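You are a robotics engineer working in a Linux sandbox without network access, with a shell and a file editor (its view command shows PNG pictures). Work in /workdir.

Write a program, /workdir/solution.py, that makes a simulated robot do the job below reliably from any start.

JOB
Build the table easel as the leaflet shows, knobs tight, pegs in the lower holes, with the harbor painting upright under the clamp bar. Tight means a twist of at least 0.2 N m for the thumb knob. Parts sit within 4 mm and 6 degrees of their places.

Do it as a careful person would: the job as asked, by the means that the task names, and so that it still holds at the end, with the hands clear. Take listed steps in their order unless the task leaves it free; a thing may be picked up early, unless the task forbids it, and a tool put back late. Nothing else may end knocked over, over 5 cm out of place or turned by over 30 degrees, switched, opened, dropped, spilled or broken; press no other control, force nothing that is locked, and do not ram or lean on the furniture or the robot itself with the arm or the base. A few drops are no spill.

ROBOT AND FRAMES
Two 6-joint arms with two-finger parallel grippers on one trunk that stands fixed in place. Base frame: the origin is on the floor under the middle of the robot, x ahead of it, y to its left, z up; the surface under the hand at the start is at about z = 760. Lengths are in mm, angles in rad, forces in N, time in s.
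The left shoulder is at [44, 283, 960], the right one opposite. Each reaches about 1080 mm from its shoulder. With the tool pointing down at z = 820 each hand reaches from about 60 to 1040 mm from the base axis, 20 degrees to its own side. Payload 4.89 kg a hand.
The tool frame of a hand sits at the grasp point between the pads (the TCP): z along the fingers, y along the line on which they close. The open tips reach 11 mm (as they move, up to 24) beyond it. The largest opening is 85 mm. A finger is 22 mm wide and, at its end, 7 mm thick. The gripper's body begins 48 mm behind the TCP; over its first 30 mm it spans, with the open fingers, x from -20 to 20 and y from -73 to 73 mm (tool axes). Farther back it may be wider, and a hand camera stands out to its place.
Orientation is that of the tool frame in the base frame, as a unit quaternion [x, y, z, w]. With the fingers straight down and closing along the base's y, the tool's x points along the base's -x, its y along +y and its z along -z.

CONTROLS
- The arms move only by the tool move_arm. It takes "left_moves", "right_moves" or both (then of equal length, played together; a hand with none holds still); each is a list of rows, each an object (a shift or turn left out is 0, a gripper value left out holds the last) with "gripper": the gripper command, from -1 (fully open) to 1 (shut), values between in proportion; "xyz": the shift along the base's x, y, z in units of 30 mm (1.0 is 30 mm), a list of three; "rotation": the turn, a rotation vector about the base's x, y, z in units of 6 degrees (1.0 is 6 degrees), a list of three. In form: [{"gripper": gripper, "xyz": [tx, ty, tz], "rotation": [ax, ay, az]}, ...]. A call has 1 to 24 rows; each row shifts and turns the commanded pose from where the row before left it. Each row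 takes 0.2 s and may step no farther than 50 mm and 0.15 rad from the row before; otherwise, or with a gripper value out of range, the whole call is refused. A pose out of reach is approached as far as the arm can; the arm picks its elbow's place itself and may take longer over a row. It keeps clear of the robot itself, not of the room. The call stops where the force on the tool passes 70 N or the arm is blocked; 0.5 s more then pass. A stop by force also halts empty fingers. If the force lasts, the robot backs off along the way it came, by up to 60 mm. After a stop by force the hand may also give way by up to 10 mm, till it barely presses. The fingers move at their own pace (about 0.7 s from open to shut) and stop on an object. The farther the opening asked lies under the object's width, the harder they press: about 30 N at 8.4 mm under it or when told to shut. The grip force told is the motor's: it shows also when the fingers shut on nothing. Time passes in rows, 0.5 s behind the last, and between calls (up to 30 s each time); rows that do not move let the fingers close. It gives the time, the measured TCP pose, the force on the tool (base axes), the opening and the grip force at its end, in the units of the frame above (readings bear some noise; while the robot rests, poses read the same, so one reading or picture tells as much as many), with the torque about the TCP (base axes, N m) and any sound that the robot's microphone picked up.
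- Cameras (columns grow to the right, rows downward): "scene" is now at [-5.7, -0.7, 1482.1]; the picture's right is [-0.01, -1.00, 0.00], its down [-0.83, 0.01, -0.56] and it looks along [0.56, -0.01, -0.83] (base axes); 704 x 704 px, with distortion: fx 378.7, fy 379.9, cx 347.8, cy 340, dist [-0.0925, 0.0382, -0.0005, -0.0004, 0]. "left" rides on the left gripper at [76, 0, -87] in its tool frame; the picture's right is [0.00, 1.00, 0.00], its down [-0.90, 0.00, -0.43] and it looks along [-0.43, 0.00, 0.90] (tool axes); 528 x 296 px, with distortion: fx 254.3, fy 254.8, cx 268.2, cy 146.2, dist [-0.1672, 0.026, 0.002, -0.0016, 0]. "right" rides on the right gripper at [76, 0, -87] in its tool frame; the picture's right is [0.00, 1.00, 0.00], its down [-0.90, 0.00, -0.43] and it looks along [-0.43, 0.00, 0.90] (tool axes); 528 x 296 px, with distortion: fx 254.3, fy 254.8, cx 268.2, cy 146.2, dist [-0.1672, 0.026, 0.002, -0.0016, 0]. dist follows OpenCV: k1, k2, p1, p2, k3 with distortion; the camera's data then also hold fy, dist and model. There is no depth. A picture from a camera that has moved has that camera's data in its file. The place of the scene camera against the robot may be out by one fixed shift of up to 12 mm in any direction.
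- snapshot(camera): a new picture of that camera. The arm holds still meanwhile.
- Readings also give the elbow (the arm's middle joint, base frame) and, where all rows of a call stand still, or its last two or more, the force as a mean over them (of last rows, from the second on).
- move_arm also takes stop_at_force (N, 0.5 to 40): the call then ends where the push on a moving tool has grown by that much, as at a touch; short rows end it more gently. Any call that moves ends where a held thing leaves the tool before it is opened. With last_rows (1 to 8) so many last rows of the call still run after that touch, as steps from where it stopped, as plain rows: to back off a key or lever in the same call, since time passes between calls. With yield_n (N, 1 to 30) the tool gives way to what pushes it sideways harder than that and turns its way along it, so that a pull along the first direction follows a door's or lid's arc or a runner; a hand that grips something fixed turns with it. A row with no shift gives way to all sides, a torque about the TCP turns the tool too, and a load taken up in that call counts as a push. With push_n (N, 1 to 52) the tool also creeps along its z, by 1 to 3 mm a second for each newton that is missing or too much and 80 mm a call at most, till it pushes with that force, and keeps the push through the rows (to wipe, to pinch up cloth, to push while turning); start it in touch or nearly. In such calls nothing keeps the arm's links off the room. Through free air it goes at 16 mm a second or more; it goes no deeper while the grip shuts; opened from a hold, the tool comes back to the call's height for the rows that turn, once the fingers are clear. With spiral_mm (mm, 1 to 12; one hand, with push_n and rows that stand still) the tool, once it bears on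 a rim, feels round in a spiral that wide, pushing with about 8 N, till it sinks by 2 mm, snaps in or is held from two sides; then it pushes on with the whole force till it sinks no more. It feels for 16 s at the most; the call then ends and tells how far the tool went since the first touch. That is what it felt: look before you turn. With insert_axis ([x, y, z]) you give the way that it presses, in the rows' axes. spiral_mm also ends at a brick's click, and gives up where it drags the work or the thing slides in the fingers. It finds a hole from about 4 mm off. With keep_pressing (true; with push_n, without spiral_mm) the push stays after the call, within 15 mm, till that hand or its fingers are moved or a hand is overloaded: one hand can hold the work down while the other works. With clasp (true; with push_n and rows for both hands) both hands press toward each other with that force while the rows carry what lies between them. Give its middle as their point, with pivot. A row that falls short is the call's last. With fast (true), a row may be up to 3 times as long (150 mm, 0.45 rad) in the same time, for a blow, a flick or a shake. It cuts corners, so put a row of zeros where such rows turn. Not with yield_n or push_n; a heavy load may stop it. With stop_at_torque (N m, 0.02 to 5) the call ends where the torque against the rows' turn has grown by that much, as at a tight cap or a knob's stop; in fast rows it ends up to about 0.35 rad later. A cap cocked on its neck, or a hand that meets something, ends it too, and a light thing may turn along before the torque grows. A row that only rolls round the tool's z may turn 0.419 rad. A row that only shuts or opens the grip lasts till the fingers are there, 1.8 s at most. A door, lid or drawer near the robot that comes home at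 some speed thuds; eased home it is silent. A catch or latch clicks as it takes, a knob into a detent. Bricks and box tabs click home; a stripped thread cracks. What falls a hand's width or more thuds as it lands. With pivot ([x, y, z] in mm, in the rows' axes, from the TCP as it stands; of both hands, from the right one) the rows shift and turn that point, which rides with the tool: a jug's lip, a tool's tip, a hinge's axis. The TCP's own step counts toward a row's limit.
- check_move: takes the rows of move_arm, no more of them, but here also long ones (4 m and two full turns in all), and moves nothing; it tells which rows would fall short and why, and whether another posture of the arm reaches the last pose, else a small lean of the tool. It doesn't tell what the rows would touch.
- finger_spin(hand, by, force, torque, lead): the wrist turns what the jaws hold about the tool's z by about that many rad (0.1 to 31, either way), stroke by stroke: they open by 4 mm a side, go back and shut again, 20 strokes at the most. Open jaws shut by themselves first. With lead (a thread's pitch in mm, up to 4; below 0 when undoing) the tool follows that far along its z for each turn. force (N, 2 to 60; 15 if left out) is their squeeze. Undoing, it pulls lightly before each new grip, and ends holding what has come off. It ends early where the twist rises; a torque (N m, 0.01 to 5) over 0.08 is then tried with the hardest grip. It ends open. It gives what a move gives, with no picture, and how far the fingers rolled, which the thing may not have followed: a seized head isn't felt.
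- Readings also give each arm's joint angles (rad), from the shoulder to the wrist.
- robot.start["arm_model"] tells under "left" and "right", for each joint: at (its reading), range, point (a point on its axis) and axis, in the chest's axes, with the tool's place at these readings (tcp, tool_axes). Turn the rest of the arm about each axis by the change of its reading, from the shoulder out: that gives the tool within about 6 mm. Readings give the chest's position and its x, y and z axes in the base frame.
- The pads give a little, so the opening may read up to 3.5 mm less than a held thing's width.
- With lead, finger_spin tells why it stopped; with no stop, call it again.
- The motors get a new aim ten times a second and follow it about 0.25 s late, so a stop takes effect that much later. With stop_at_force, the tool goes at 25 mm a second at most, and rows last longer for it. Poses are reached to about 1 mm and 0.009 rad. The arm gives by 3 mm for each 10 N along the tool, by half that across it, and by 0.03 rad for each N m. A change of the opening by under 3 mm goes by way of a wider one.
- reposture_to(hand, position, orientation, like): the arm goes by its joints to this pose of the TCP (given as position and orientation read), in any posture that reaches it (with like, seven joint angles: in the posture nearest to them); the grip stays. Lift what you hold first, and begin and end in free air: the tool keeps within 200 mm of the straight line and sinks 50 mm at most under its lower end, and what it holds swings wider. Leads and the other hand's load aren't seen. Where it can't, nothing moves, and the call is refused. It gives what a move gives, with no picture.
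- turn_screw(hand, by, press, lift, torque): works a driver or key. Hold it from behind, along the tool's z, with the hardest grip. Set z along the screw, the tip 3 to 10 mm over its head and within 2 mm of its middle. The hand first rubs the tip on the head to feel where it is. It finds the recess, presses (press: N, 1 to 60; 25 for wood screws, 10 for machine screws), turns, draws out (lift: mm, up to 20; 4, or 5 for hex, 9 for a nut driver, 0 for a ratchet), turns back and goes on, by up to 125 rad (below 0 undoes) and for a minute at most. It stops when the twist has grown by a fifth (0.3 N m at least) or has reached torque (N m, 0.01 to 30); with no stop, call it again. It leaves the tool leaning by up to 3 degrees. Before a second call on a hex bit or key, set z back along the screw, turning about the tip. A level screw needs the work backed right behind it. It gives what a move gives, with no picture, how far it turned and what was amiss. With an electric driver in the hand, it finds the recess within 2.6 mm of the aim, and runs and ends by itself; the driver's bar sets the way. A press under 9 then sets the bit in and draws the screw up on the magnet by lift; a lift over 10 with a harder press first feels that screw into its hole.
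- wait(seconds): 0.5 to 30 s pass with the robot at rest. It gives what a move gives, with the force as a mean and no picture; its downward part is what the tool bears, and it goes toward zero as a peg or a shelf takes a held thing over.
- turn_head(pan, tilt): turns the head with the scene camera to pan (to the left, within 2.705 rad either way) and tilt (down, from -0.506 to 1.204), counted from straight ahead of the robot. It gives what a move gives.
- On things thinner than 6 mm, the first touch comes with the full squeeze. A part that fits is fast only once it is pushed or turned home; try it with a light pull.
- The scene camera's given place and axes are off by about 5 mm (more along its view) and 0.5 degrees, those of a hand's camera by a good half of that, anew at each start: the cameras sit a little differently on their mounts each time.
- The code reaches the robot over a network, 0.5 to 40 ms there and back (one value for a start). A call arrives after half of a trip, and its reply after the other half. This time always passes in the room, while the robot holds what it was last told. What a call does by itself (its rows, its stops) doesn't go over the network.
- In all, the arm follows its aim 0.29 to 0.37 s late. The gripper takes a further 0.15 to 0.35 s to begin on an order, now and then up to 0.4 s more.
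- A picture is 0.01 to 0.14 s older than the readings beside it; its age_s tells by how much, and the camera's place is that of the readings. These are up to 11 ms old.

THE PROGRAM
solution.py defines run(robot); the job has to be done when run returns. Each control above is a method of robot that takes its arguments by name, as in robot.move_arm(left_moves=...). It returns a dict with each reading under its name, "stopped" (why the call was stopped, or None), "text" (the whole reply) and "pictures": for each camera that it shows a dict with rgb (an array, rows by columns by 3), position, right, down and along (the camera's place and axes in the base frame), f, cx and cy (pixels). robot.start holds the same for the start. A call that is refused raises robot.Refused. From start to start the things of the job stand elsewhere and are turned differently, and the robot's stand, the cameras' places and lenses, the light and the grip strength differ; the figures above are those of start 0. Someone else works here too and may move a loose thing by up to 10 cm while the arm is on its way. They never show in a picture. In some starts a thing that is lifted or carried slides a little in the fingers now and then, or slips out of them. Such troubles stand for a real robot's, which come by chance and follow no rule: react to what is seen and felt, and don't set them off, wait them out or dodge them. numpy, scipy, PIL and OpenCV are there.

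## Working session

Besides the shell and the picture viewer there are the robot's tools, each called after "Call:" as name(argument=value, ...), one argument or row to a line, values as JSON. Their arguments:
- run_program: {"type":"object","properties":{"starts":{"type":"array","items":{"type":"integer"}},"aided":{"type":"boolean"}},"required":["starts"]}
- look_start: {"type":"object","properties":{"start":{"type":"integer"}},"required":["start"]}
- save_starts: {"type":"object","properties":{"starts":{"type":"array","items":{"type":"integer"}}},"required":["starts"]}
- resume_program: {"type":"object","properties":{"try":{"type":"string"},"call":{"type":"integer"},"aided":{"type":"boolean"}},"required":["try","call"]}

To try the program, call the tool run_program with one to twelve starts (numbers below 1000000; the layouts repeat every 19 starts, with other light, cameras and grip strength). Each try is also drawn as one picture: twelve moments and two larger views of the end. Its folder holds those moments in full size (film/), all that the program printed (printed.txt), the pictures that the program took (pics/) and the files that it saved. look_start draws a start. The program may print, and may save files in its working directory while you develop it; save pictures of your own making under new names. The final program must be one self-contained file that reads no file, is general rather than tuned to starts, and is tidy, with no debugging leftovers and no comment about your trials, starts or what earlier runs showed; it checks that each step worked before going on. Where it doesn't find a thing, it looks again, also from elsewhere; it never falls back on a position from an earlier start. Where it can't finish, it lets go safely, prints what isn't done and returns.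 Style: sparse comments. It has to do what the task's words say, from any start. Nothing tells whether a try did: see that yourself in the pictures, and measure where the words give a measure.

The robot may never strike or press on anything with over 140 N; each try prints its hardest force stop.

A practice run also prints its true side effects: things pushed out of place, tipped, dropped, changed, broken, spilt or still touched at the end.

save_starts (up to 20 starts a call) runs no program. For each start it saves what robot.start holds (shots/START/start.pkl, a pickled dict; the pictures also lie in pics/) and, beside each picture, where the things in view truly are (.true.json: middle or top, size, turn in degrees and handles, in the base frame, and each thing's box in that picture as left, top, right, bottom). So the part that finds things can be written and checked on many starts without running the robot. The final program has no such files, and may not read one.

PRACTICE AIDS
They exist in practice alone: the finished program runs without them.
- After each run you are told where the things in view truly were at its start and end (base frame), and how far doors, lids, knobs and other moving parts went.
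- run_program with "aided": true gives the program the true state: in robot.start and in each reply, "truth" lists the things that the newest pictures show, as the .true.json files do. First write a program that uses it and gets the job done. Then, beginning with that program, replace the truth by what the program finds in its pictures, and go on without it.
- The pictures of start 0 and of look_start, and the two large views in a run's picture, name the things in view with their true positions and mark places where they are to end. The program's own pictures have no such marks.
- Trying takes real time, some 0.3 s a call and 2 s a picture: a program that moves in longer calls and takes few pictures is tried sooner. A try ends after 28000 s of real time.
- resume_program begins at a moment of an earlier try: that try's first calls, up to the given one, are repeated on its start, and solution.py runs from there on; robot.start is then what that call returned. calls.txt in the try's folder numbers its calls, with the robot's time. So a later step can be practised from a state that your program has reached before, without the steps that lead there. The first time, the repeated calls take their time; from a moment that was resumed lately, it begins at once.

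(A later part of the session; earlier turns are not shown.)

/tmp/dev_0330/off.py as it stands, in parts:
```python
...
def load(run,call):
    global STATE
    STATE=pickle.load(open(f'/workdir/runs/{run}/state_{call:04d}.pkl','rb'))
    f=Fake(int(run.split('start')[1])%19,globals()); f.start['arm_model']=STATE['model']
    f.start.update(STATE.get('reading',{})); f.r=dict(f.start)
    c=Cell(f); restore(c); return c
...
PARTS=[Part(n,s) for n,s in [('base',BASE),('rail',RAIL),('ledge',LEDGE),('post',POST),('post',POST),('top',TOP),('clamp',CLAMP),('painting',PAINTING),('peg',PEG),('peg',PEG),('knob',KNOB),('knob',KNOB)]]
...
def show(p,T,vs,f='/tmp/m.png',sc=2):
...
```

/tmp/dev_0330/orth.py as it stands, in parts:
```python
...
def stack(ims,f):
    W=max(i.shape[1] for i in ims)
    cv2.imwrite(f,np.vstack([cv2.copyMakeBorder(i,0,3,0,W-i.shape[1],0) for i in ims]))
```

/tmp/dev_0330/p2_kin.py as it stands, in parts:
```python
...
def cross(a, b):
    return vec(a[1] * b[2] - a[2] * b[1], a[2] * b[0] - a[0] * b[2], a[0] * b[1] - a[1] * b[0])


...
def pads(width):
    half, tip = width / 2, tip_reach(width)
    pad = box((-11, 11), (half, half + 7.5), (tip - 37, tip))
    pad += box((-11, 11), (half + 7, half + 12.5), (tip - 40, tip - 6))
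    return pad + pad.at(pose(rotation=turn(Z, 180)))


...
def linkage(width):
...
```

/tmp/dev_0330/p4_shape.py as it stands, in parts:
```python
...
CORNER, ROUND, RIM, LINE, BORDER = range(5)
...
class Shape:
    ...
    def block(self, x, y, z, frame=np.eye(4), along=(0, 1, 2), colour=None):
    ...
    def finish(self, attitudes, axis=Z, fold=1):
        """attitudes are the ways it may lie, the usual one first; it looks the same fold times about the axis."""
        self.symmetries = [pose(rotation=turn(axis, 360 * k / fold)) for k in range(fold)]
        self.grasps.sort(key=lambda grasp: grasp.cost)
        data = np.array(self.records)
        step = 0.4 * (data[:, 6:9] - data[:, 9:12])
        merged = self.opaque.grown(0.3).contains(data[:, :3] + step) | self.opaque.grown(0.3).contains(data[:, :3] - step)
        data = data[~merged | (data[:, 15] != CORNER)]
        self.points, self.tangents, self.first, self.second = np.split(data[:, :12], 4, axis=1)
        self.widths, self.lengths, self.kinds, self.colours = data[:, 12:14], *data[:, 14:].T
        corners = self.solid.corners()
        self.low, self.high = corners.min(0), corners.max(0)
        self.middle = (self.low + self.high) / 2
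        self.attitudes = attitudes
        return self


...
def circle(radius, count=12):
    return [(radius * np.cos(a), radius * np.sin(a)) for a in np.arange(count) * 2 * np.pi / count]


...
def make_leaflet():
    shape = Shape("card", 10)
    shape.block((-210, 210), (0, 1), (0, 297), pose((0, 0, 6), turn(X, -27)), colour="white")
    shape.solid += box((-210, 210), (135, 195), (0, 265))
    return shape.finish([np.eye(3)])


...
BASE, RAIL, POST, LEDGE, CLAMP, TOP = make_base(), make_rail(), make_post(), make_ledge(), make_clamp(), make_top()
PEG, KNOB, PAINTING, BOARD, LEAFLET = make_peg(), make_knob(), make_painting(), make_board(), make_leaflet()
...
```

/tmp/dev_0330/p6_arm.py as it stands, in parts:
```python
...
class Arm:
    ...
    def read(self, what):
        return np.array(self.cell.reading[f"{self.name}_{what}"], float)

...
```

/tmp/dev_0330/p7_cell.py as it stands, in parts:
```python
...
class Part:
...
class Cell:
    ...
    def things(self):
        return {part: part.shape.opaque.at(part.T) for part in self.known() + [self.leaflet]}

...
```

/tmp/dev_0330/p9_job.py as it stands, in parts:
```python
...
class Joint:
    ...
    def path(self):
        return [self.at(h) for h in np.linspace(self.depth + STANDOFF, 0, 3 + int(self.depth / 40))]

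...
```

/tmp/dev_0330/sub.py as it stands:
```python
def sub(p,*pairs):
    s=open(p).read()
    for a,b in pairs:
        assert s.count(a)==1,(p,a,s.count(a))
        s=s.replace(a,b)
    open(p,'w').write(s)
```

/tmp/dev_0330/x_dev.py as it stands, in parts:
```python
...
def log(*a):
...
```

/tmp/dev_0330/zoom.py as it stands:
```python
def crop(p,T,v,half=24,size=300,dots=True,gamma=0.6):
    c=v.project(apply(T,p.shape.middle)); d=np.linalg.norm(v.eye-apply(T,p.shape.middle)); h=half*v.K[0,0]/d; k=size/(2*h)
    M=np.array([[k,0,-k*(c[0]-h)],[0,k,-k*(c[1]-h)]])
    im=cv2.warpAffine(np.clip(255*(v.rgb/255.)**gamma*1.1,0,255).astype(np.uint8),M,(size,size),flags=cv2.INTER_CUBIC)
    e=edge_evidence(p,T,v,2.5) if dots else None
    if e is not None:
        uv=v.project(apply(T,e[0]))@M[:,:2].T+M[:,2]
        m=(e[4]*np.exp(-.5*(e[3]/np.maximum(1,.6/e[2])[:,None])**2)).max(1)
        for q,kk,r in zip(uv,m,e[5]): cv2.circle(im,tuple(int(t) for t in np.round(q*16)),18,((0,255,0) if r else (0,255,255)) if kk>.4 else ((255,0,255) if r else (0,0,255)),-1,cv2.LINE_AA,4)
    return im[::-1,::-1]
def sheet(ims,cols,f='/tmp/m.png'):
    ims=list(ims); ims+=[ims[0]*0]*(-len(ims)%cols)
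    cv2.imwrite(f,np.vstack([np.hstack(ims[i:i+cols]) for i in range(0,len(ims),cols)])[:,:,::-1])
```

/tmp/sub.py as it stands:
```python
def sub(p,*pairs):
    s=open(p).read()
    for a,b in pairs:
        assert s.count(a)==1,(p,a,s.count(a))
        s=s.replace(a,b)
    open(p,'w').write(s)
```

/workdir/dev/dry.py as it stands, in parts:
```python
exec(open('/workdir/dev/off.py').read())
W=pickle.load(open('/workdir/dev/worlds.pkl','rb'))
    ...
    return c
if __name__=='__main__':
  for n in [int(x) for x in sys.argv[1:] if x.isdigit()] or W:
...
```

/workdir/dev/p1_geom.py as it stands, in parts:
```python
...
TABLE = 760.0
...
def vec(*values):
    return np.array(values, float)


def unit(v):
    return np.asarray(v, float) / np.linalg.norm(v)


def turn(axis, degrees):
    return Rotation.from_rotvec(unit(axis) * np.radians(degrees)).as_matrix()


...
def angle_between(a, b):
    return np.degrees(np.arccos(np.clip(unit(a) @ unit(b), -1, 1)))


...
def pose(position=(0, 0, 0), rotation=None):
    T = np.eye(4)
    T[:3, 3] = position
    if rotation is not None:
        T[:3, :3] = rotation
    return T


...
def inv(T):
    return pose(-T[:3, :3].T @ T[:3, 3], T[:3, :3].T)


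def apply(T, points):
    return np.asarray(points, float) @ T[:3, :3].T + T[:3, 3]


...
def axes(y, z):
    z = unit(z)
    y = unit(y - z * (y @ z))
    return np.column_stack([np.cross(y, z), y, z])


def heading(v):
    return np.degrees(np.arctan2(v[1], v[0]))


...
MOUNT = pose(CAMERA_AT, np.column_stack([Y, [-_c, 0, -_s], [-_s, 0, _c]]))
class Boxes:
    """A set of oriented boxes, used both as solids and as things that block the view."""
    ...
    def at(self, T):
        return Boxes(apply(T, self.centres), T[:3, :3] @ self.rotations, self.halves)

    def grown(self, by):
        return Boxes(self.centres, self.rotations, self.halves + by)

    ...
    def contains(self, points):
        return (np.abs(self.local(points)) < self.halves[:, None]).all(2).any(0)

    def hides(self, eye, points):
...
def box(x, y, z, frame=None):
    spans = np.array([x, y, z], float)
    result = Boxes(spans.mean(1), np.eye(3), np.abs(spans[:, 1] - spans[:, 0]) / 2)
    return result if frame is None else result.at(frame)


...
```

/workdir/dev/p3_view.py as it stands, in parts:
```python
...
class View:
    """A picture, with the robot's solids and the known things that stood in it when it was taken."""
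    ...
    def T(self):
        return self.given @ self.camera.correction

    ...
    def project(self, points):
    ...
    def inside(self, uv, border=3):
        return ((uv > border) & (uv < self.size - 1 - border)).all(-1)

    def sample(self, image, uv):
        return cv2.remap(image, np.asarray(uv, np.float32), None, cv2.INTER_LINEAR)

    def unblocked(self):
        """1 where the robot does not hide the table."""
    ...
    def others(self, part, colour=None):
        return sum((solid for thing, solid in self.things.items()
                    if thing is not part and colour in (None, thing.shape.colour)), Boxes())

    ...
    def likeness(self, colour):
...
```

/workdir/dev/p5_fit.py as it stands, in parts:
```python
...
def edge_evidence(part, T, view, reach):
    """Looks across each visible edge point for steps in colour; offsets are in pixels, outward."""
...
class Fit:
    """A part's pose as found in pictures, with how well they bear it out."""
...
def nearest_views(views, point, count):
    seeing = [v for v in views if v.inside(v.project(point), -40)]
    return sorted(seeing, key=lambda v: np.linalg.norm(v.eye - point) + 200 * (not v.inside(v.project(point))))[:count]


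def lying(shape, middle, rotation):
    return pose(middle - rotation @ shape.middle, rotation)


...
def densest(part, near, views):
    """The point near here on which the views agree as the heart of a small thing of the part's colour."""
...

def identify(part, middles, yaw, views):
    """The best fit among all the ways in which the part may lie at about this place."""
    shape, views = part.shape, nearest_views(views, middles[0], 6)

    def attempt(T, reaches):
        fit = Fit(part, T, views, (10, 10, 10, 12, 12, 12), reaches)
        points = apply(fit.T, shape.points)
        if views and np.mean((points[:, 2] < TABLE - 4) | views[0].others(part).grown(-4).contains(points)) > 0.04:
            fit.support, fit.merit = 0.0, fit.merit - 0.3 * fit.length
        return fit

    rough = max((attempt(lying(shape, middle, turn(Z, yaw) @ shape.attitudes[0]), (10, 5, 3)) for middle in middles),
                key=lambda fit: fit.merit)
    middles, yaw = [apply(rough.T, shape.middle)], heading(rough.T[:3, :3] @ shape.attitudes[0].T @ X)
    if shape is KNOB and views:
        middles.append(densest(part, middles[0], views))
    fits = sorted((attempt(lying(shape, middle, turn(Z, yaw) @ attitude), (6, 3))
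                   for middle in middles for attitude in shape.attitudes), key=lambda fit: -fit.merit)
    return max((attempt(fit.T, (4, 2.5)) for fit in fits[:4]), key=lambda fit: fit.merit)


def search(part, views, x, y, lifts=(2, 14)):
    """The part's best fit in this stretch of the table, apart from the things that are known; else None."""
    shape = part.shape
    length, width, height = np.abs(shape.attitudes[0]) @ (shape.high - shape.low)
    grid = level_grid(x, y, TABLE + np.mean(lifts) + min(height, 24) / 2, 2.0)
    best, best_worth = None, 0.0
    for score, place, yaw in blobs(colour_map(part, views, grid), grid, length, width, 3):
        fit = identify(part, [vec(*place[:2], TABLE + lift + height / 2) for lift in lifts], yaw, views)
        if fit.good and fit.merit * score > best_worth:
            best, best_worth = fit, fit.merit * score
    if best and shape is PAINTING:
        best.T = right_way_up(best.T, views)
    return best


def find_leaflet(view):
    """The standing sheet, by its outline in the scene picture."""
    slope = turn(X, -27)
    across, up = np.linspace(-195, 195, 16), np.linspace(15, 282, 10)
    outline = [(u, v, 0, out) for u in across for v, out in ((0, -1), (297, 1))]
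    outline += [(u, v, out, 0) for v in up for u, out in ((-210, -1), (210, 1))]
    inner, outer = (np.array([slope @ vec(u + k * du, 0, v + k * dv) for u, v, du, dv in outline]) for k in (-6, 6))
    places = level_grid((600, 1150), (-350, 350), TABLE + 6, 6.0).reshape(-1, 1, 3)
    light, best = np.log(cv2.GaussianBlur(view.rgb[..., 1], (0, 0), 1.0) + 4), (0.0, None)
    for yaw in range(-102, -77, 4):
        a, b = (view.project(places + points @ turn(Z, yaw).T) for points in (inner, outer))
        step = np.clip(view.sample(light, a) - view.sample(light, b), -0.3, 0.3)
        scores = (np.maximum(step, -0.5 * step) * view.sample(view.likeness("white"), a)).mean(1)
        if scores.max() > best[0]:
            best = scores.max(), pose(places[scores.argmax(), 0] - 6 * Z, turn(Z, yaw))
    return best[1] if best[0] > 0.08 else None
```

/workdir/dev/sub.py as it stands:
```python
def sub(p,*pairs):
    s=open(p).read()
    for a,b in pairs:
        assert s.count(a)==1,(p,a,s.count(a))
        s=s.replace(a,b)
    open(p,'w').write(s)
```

```bash
cd /workdir; export OMP_NUM_THREADS=1; cat > /tmp/e2.py <<'E'
exec(open('dev/sub.py').read())
s=open('dev/p5_fit.py').read()
a=s.index('def identify('); b=s.index('def search(')
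s=s[:a]+'''def buried(part, points, views):
    """Which of the points lie under the table or inside a known thing."""
    return (points[:, 2] < TABLE - 4 - part.shape.size / 50) | views[0].others(part).grown(-4).contains(points)


def loose_fit(part, T, views, reaches):
    fit = Fit(part, T, views, (10, 10, 10, 12, 12, 12), reaches)
    if views and buried(part, apply(fit.T, part.shape.points), views).mean() > 0.04:
        fit.support, fit.merit = 0.0, fit.merit - 0.3 * fit.length
    return fit


def best_fit(part, starts, views):
    fits = sorted((loose_fit(part, T, views, (6, 3)) for T in starts), key=lambda fit: -fit.merit)
    return max((loose_fit(part, fit.T, views, (4, 2.5)) for fit in fits[:4]), key=lambda fit: fit.merit)


def identify(part, starts, views):
    """The best fit among all the ways in which the part may lie at about these poses."""
    shape, views = part.shape, nearest_views(views, apply(starts[0], part.shape.middle), 6)
    rough = max((loose_fit(part, T, views, (10, 5, 3)) for T in starts), key=lambda fit: fit.merit)
    middles, along = [apply(rough.T, shape.middle)], rough.T[:3, :3] @ shape.attitudes[0].T @ X
    frame = turn(Z, heading(along)) @ turn(Y, (angle_between(along, Z) - 90) * (shape.size > 60))
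    if shape is KNOB and views:
        middles.append(densest(part, middles[0], views))
    return best_fit(part, [lying(shape, middle, frame @ attitude) for middle in middles for attitude in shape.attitudes], views)


'''+s[b:]
open('dev/p5_fit.py','w').write(s)
sub('dev/p5_fit.py',
('''        fit = identify(part, [vec(*place[:2], TABLE + lift + height / 2) for lift in lifts], yaw, views)
''','''        middles = [vec(*place[:2], TABLE + lift + height / 2) for lift in lifts]
        fit = identify(part, [lying(shape, middle, turn(Z, yaw) @ shape.attitudes[0]) for middle in middles], views)
'''),
('''def find_leaflet(view):''','''def samples(ends, count=9):
    return np.linspace(ends[..., 0, :], ends[..., 1, :], count, axis=-2)


def drawn(view, lines, thickness):
    picture = np.zeros(view.size[::-1], np.uint8)
    cv2.polylines(picture, (16 * lines[view.inside(lines, -30).all(1)]).astype(np.int32), False, 255, thickness, cv2.LINE_AA, 4)
    return picture.astype(np.float32) / 255


def new_edges(part, view):
    """The ends of the straight edges in a picture that touch the part's colour and belong to no known thing."""
    detector, logs = cv2.createLineSegmentDetector(), np.log(view.rgb + 12)
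    levels = 110 * (logs.mean(2) - 3.2), 128 + 220 * (logs[..., 0] - logs[..., 2] - 0.4)
    found = [detector.detect(np.clip(level, 0, 255).astype(np.uint8))[0] for level in levels]
    edges = np.vstack([np.zeros((0, 1, 4))] + [lines for lines in found if lines is not None]).reshape(-1, 2, 2)
    known = 1 - view.unblocked()
    for thing in set(view.things) - {part}:
        step = thing.shape.tangents * thing.shape.lengths[:, None] / 2
        known += drawn(view, view.project(apply(thing.T, thing.shape.points[:, None] + np.stack([-step, step], 1))), 4)
    spots = samples(np.vstack([edges, np.zeros((1, 2, 2))]))
    explained = view.sample(np.minimum(known, 1), spots).mean(1)
    coloured = view.sample(cv2.dilate(view.likeness(part.shape.colour), np.ones((5, 5))), spots).mean(1)
    return edges[((np.linalg.norm(spots[:, 0] - spots[:, -1], axis=1) > 14) & (explained < 0.7) & (coloured > 0.6))[:-1]]


def agreement(points, views, traces):
    """For each row of points, the mean nearness to new edges, summed over the views."""
    rows = np.array_split(points, len(points) // 20000 + 1)
    return sum(np.concatenate([view.sample(trace, view.project(chunk)).mean(1) for chunk in rows])
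               for view, trace in zip(views, traces))


def edges_in_space(part, views, edges, traces, space):
    """The lines in this space on which most views agree, the best first."""
    rays = {view: view.rays(ends).reshape(-1, 2, 3) @ view.T[:3, :3].T for view, ends in zip(views, edges) if len(ends)}
    planes = {view: np.cross(ends[:, 0], ends[:, 1]) for view, ends in rays.items()}
    lines = [np.zeros((0, 2, 3))]
    for a, b in itertools.permutations(rays, 2):
        depths = (planes[b] @ (b.eye - a.eye))[:, None, None] / (np.einsum("jk,iek->jie", planes[b], rays[a]) + 1e-12)
        lines.append((a.eye + depths[..., None] * rays[a])[(depths > 100).all(2)])
    lines = np.vstack(lines)
    lengths = np.linalg.norm(lines[:, 1] - lines[:, 0], axis=1)
    lines = lines[space.contains(lines[:, 0]) & space.contains(lines[:, 1]) & (lengths > 25) & (lengths < part.shape.size + 10)]
    lines = lines[~buried(part, lines.mean(1), views)]
    if len(lines):
        worth = (agreement(samples(lines), views, traces) - 1.5) * np.linalg.norm(lines[:, 1] - lines[:, 0], axis=1) ** 0.5
        while worth.max() > 0:
            start, end = lines[worth.argmax()]
            worth[np.linalg.norm(np.cross(lines - start, unit(end - start)), axis=2).max(1) < 8] = 0
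            yield start, end


def search_by_edges(part, views, space):
    """The best fit of a long part that may lie at any slant, and on things of its own colour; else None."""
    shape, starts = part.shape, []
    edges = [new_edges(part, view) for view in views]
    traces = [np.minimum(2.2 * cv2.GaussianBlur(drawn(view, ends, 1), (0, 0), 1.3), 1) for view, ends in zip(views, edges)]
    corners = np.flatnonzero(shape.kinds == CORNER)
    probes = shape.points[np.random.default_rng(0).choice(corners, 90, p=shape.lengths[corners] / shape.lengths[corners].sum())]
    anchors = [inv(pose(shape.points[i], axes(shape.first[i], shape.tangents[i]))) for i in corners[::2]
               if shape is PAINTING or abs(shape.tangents[i] @ shape.attitudes[0][0]) > 0.9]
    turns = np.array([pose(rotation=turn(Z, roll) @ turn(X, flip)) for roll in range(0, 360, 15) for flip in (0, 180)])
    for start, end in itertools.islice(edges_in_space(part, views, edges, traces, space), 8):
        poses = (pose((start + end) / 2, axes(np.cross(Z, end - start), end - start)) @ turns[:, None] @ anchors).reshape(-1, 4, 4)
        points = probes @ poses[:, :3, :3].swapaxes(1, 2) + poses[:, None, :3, 3]
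        scores = agreement(points, views, traces)
        free = (i for i in np.argsort(-scores)[:300] if buried(part, points[i], views).mean() < 0.05)
        starts += [(scores[i], poses[i]) for i in itertools.islice(free, 4)]
    starts = [T for _, T in sorted(starts, key=lambda start: -start[0])[:12]]
    fit = best_fit(part, starts, views) if starts else None
    return fit if fit and fit.good else None


def find_leaflet(view):'''))
sub('dev/p4_shape.py',
('''        self.middle = (self.low + self.high) / 2
''','''        self.middle, self.size = (self.low + self.high) / 2, (self.high - self.low).max()
'''))
E
python /tmp/e2.py
cat >> dev/off.py <<'E'
_load_fit=load_fit
def load_fit(f):
    p,vs,a=_load_fit(f)
    for q,b in vs[0].things.items():
        o=q.shape.opaque
        if q is not p: q.T=pose(b.centres[0],b.rotations[0])@inv(pose(o.centres[0],o.rotations[0]))
    return p,vs,a
E
cat > dev/t_edges.py <<'E'
exec(open('/workdir/dev/off.py').read())
exec(open('/workdir/dev/zoom.py').read())
R='/workdir/runs/'
def case27():
    p,vs,_=load_fit(R+'015_start27/fit_1322_views_6.pkl'); th=dict(vs[0].things); cam=[v.camera for v in vs if v.cam=='left'][0]
    th.pop(PARTS[5],None)
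    out=[]
    for n in (1434,1438,1442,1445):
        v=View(picture(R+f'015_start27/pics/{n}_left.png'),cam,Boxes(),dict(th)); v.blockers=(pads(85)+linkage(85)).at(v.given@inv(MOUNT)).grown(1.5); out.append(v)
    return PARTS[5],out,vec(700,100,775)
def dump(f,lose=None,n=None):
    p,vs,a=load_fit(R+f); place=apply(a[0],p.shape.middle)
    if lose is not None: p=PARTS[lose]; place=p.middle
    for v in vs: v.things.pop(p,None)
    return p,vs[:n],place
CASES={'top27':case27,'paint27':lambda:dump('015_start27/fit_0824_views_7.pkl'),'clamp27':lambda:dump('015_start27/fit_1133_views_6.pkl'),
 'clamp31':lambda:dump('015_start31/fit_0711_views_6.pkl'),'top31':lambda:dump('015_start31/fit_0892_views_5.pkl'),'ledge37':lambda:dump('015_start37/fit_0736_views_2.pkl'),
 'top37':lambda:dump('015_start37/fit_1058_views_5.pkl'),'rail37':lambda:dump('015_start37/fit_0536_views_8.pkl',1),'post37':lambda:dump('015_start37/fit_0536_views_8.pkl',3),
 'ledge31':lambda:dump('015_start31/fit_0711_views_6.pkl',2),'paint31':lambda:dump('015_start31/fit_0711_views_6.pkl',7),'paint27all':lambda:dump('015_start27/fit_0867_views_7.pkl')}
if __name__=='__main__':
  for name in sys.argv[1:] or CASES:
    p,vs,place=CASES[name](); t=time.time()
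    space=box(place[0]+vec(-260,260),place[1]+vec(-260,260),(TABLE-3,TABLE+320))
    f=search_by_edges(p,vs,space)
    print(name,len(vs),f and '%.2f %.2f merit %d len %d %s'%(f.support,f.weakest,f.merit,f.length,apply(f.T,p.shape.middle)),'place',place,'%.1fs'%(time.time()-t),flush=True)
    if len(sys.argv)==2:
        ims=[]
        for v in vs[:6]:
            im=cv2.resize(np.clip(255*(v.rgb/255.)**0.7*1.1,0,255).astype(np.uint8),None,fx=1.8,fy=1.8,interpolation=cv2.INTER_CUBIC)
            for a,b in new_edges(p,v): cv2.line(im,tuple(((a+.5)*1.8).astype(int)),tuple(((b+.5)*1.8).astype(int)),(0,0,255),1)
            e=f and edge_evidence(p,f.T,v,2.5)
            if e:
                for q in (v.project(apply(f.T,e[0]))+.5)*1.8: cv2.circle(im,tuple(q.astype(int)),1,(0,255,0),-1)
            ims.append(im[::-1,::-1])
        sheet(ims,2)
E
python dev/t_edges.py top27
```

```text
top27 4 0.43 0.34 merit 73 len 577 [896.79 -42.67 783.73] place [700. 100. 775.] 4.5s
```

View /tmp/m.png

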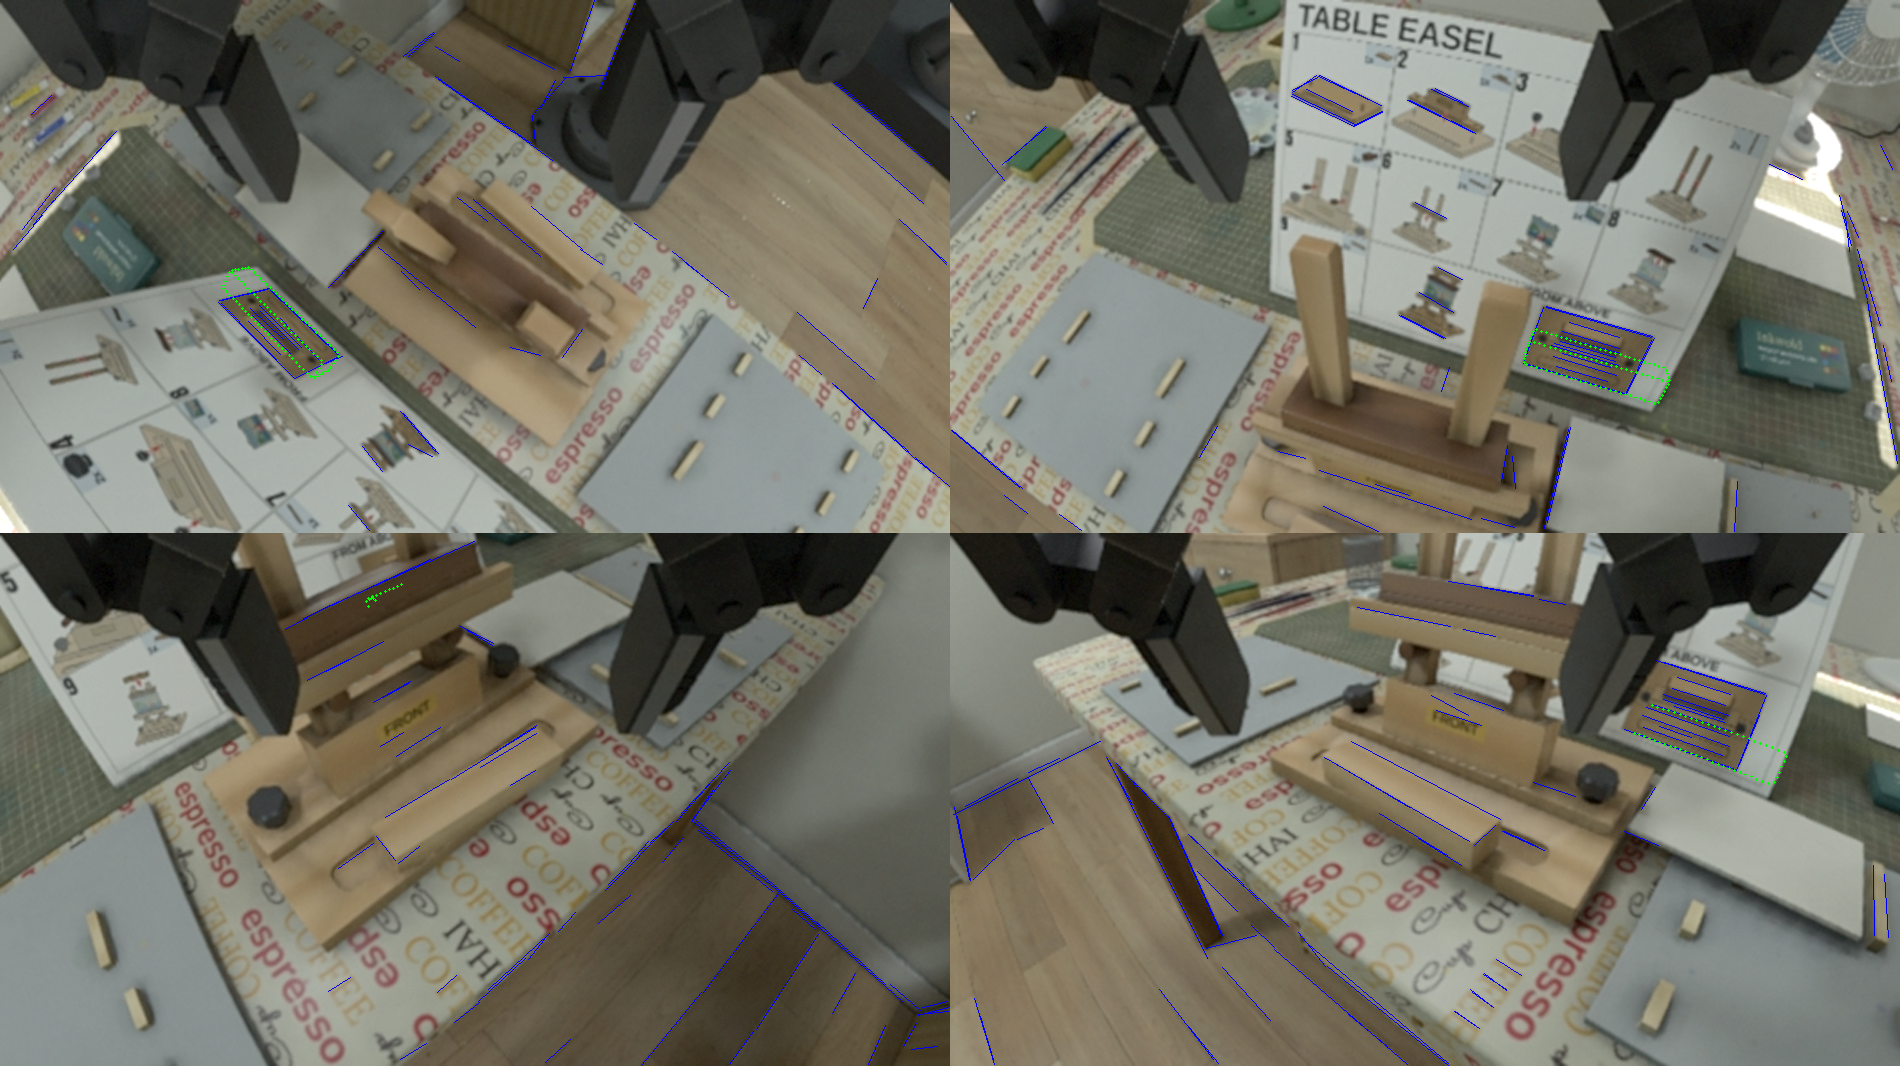

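```bash
cd /workdir; export OMP_NUM_THREADS=1; cat > /tmp/e3.py <<'E'
exec(open('dev/sub.py').read())
sub('dev/p5_fit.py',
('''    detector, logs = cv2.createLineSegmentDetector(), np.log(view.rgb + 12)
    levels = 110 * (logs.mean(2) - 3.2), 128 + 220 * (logs[..., 0] - logs[..., 2] - 0.4)
    found = [detector.detect(np.clip(level, 0, 255).astype(np.uint8))[0] for level in levels]
''','''    detector, logs = cv2.createLineSegmentDetector(scale=0.7), np.log(view.rgb + 12)
    levels = (350 * (level - cv2.GaussianBlur(level, (0, 0), 5)) for level in (logs.mean(2), logs[..., 0] - logs[..., 2]))
    found = [detector.detect(np.clip(128 + level, 0, 255).astype(np.uint8))[0] for level in levels]
'''),
('''    known = 1 - view.unblocked()
    for thing in set(view.things) - {part}:
        step = thing.shape.tangents * thing.shape.lengths[:, None] / 2
        known += drawn(view, view.project(apply(thing.T, thing.shape.points[:, None] + np.stack([-step, step], 1))), 4)
''','''    known = 1 - view.unblocked()
    for thing in set(view.things) - {part}:
        shape = thing.shape
        seen = ~view.others(part).hides(view.eye, apply(thing.T, shape.points + 0.5 * (shape.first + shape.second)))
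        step = shape.tangents * shape.lengths[:, None] / 2
        known += drawn(view, view.project(apply(thing.T, np.stack([shape.points - step, shape.points + step], 1)[seen])), 3)
'''),
('''    lines = lines[~buried(part, lines.mean(1), views)]
''','''    lines = lines[~views[0].others(part).grown(2).contains(lines.mean(1))]
'''))
sub('dev/p4_shape.py',
('''    shape.block((-210, 210), (0, 1), (0, 297), pose((0, 0, 6), turn(X, -27)), colour="white")
''','''    slope = pose((0, 0, 6), turn(X, -27))
    shape.block((-210, 210), (0, 1), (0, 297), slope, colour="white")
    shape.opaque += box((-200, 200), (1, 30), (0, 270), slope)
'''))
sub('dev/off.py',('''    return p,vs,a
''','''    L=Part('leaflet',LEAFLET); L.T=pickle.load(open(sorted(glob.glob(os.path.dirname(f)+'/state_*.pkl'))[0],'rb'))['leaflet']
    for v in vs: v.things[L]=LEAFLET.opaque.at(L.T)
    return p,vs,a
'''))
E
python /tmp/e3.py; python dev/t_edges.py top27
```

```text
top27 4 None place [700. 100. 775.] 8.2s
```

View /tmp/m.png

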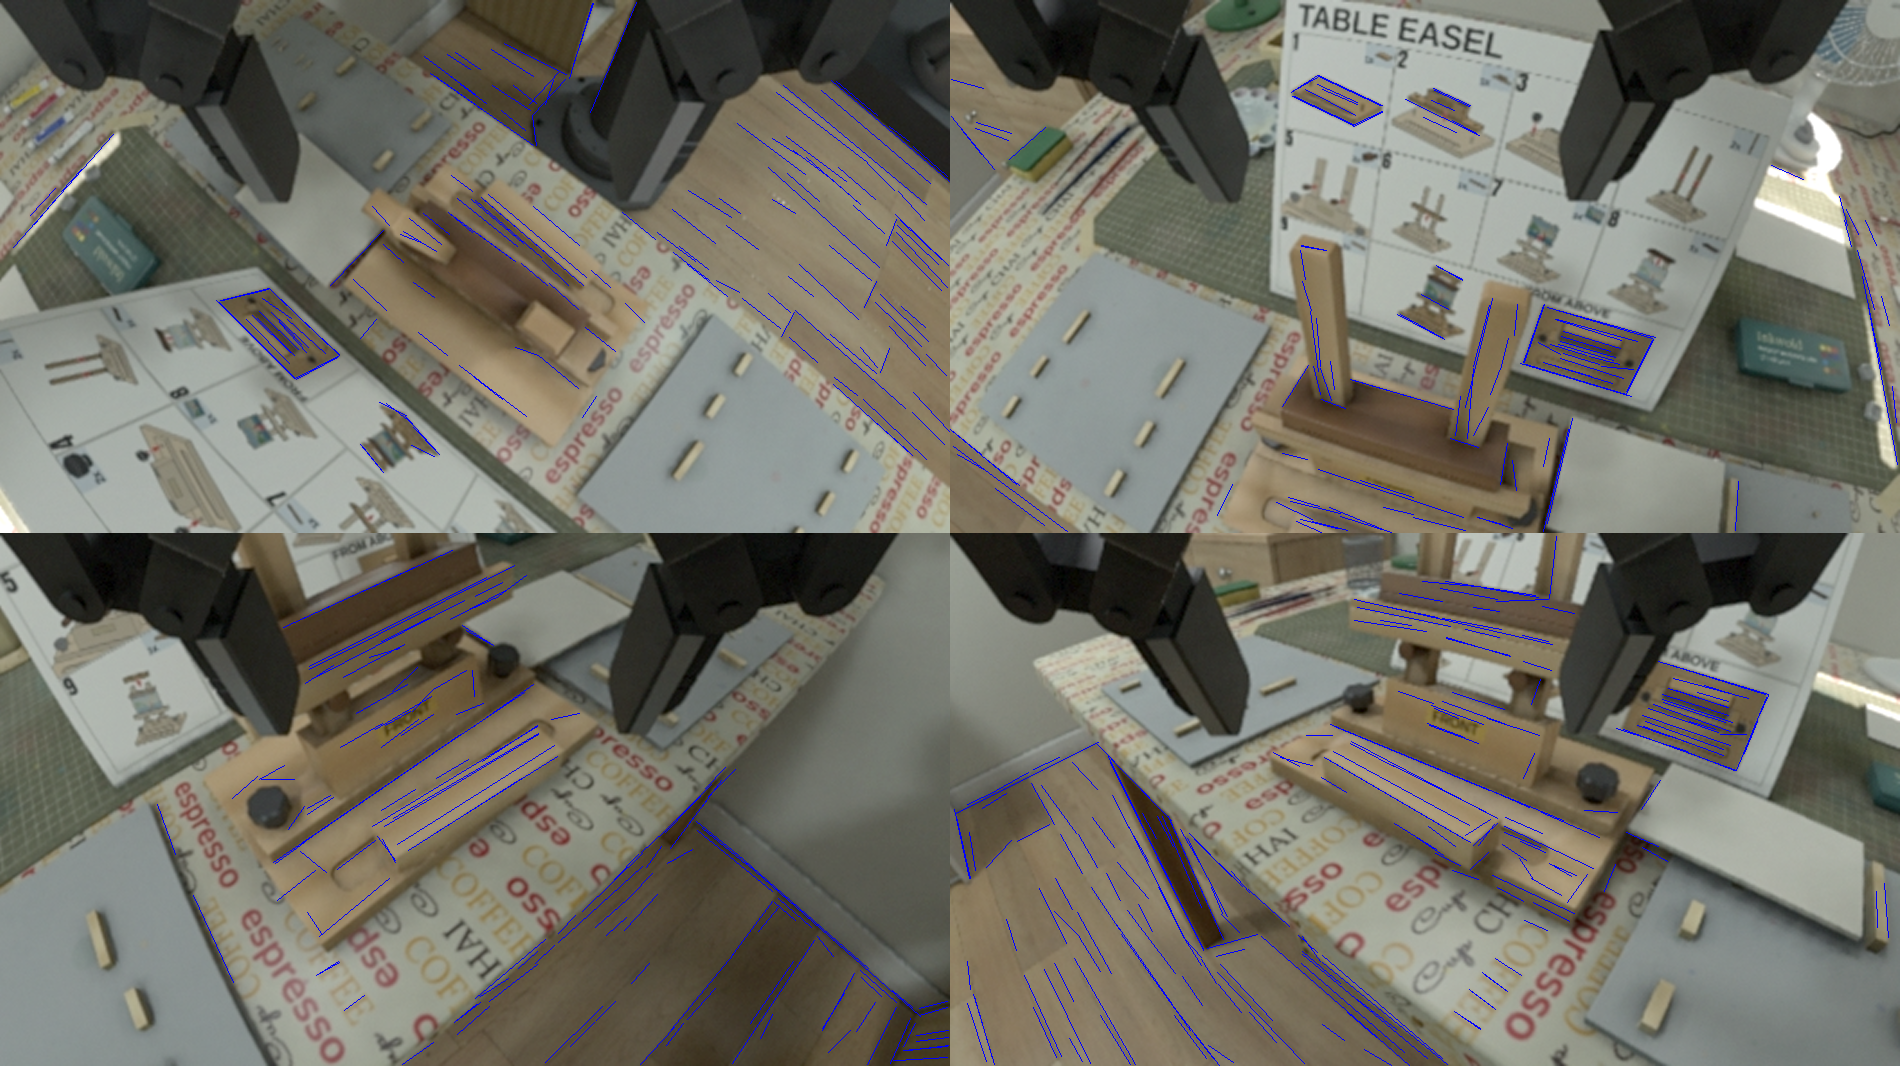

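```bash
cd /workdir; export OMP_NUM_THREADS=1; cat > /tmp/e4.py <<'E'
exec(open('dev/sub.py').read())
sub('dev/p5_fit.py',
('''    detector, logs = cv2.createLineSegmentDetector(scale=0.7), np.log(view.rgb + 12)
    levels = (350 * (level - cv2.GaussianBlur(level, (0, 0), 5)) for level in (logs.mean(2), logs[..., 0] - logs[..., 2]))
    found = [detector.detect(np.clip(128 + level, 0, 255).astype(np.uint8))[0] for level in levels]
''','''    detector, logs = cv2.createLineSegmentDetector(quant=1.2), np.log(view.rgb + 12)
    levels = 110 * (logs.mean(2) - 3.2), 128 + 150 * (logs[..., 0] - logs[..., 2] - 0.4)
    found = [detector.detect(np.clip(level, 0, 255).astype(np.uint8))[0] for level in levels]
'''))
E
python /tmp/e4.py; python dev/t_edges.py top27; cat > /tmp/t1.py <<'E'
__name__='x'
exec(open('/workdir/dev/t_edges.py').read())
p,vs,place=case27()
f=identify(p,[lying(TOP,vec(662,100,791),turn(Z,y)) for y in (-83,-90,-97)],vs)
print(f.support,f.weakest,f.merit,f.length,apply(f.T,TOP.middle),f.T[:3,:3])
space=box(place[0]+vec(-260,260),place[1]+vec(-260,260),(TABLE-3,TABLE+320))
edges = [new_edges(p, view) for view in vs]
traces = [np.minimum(2.2 * cv2.GaussianBlur(drawn(view, ends, 1), (0, 0), 1.3), 1) for view, ends in zip(vs, edges)]
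for a,b in itertools.islice(edges_in_space(p,vs,edges,traces,space),20): print(a,b,agreement(samples(np.array([[a,b]])),vs,traces))
print(agreement(apply(f.T,TOP.points[TOP.kinds==CORNER])[None],vs,traces))
show(p,f.T,vs,'/tmp/m2.png',1.8)
E
python /tmp/t1.py
```

```text
top27 4 None place [700. 100. 775.] 4.6s
0.5577788084368154 0.4852946280937155 75.36805299797668 292.3748986777177 [662.67  99.82 789.78] [[-0.05  1.    0.  ]
 [-1.   -0.05  0.  ]
 [ 0.   -0.    1.  ]]
[895.61 -51.47 813.5 ] [895.47   2.39 813.77] [3.61]
[680.16 164.18 799.67] [673.25  34.15 799.85] [2.75]
[717.79  10.41 779.82] [710.33 148.18 782.29] [2.64]
[711.04  74.48 895.28] [710.82 154.59 892.79] [2.82]
[875.22 -47.76 828.84] [875.6   38.42 825.68] [2.74]
[878.56 -97.64 780.73] [880.32 -16.93 776.84] [2.77]
[951.35  17.72 778.3 ] [952.56 -62.4  777.64] [2.75]
[734.11 124.1  910.47] [738.54  61.83 910.13] [2.88]
[888.28 -50.44 818.91] [891.56   6.13 815.  ] [2.92]
[945.47 -95.35 786.58] [950.    18.   779.91] [2.5]
[906.3    0.16 803.91] [890.58 -50.2  831.58] [2.79]
[913.07 -64.13 760.28] [913.09 -11.84 760.49] [2.87]
[931.45 -53.79 794.44] [923.98   6.8  797.2 ] [2.76]
[879.66   3.73 793.55] [879.7  -53.87 793.31] [2.79]
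[899.49 -52.48 807.9 ] [894.56  12.12 838.  ] [2.62]
[930.72 -62.92 767.18] [930.71 -14.1  767.41] [2.84]
[876.81 -54.83 816.23] [876.83  -0.63 816.03] [2.76]
[873.05 -42.1  846.08] [872.75  11.28 848.4 ] [2.76]
[708.8   79.18 789.73] [712.67 179.78 777.96] [2.4]
[708.56 219.62 782.57] [708.33  80.58 787.29] [2.25]
[1.07]
```

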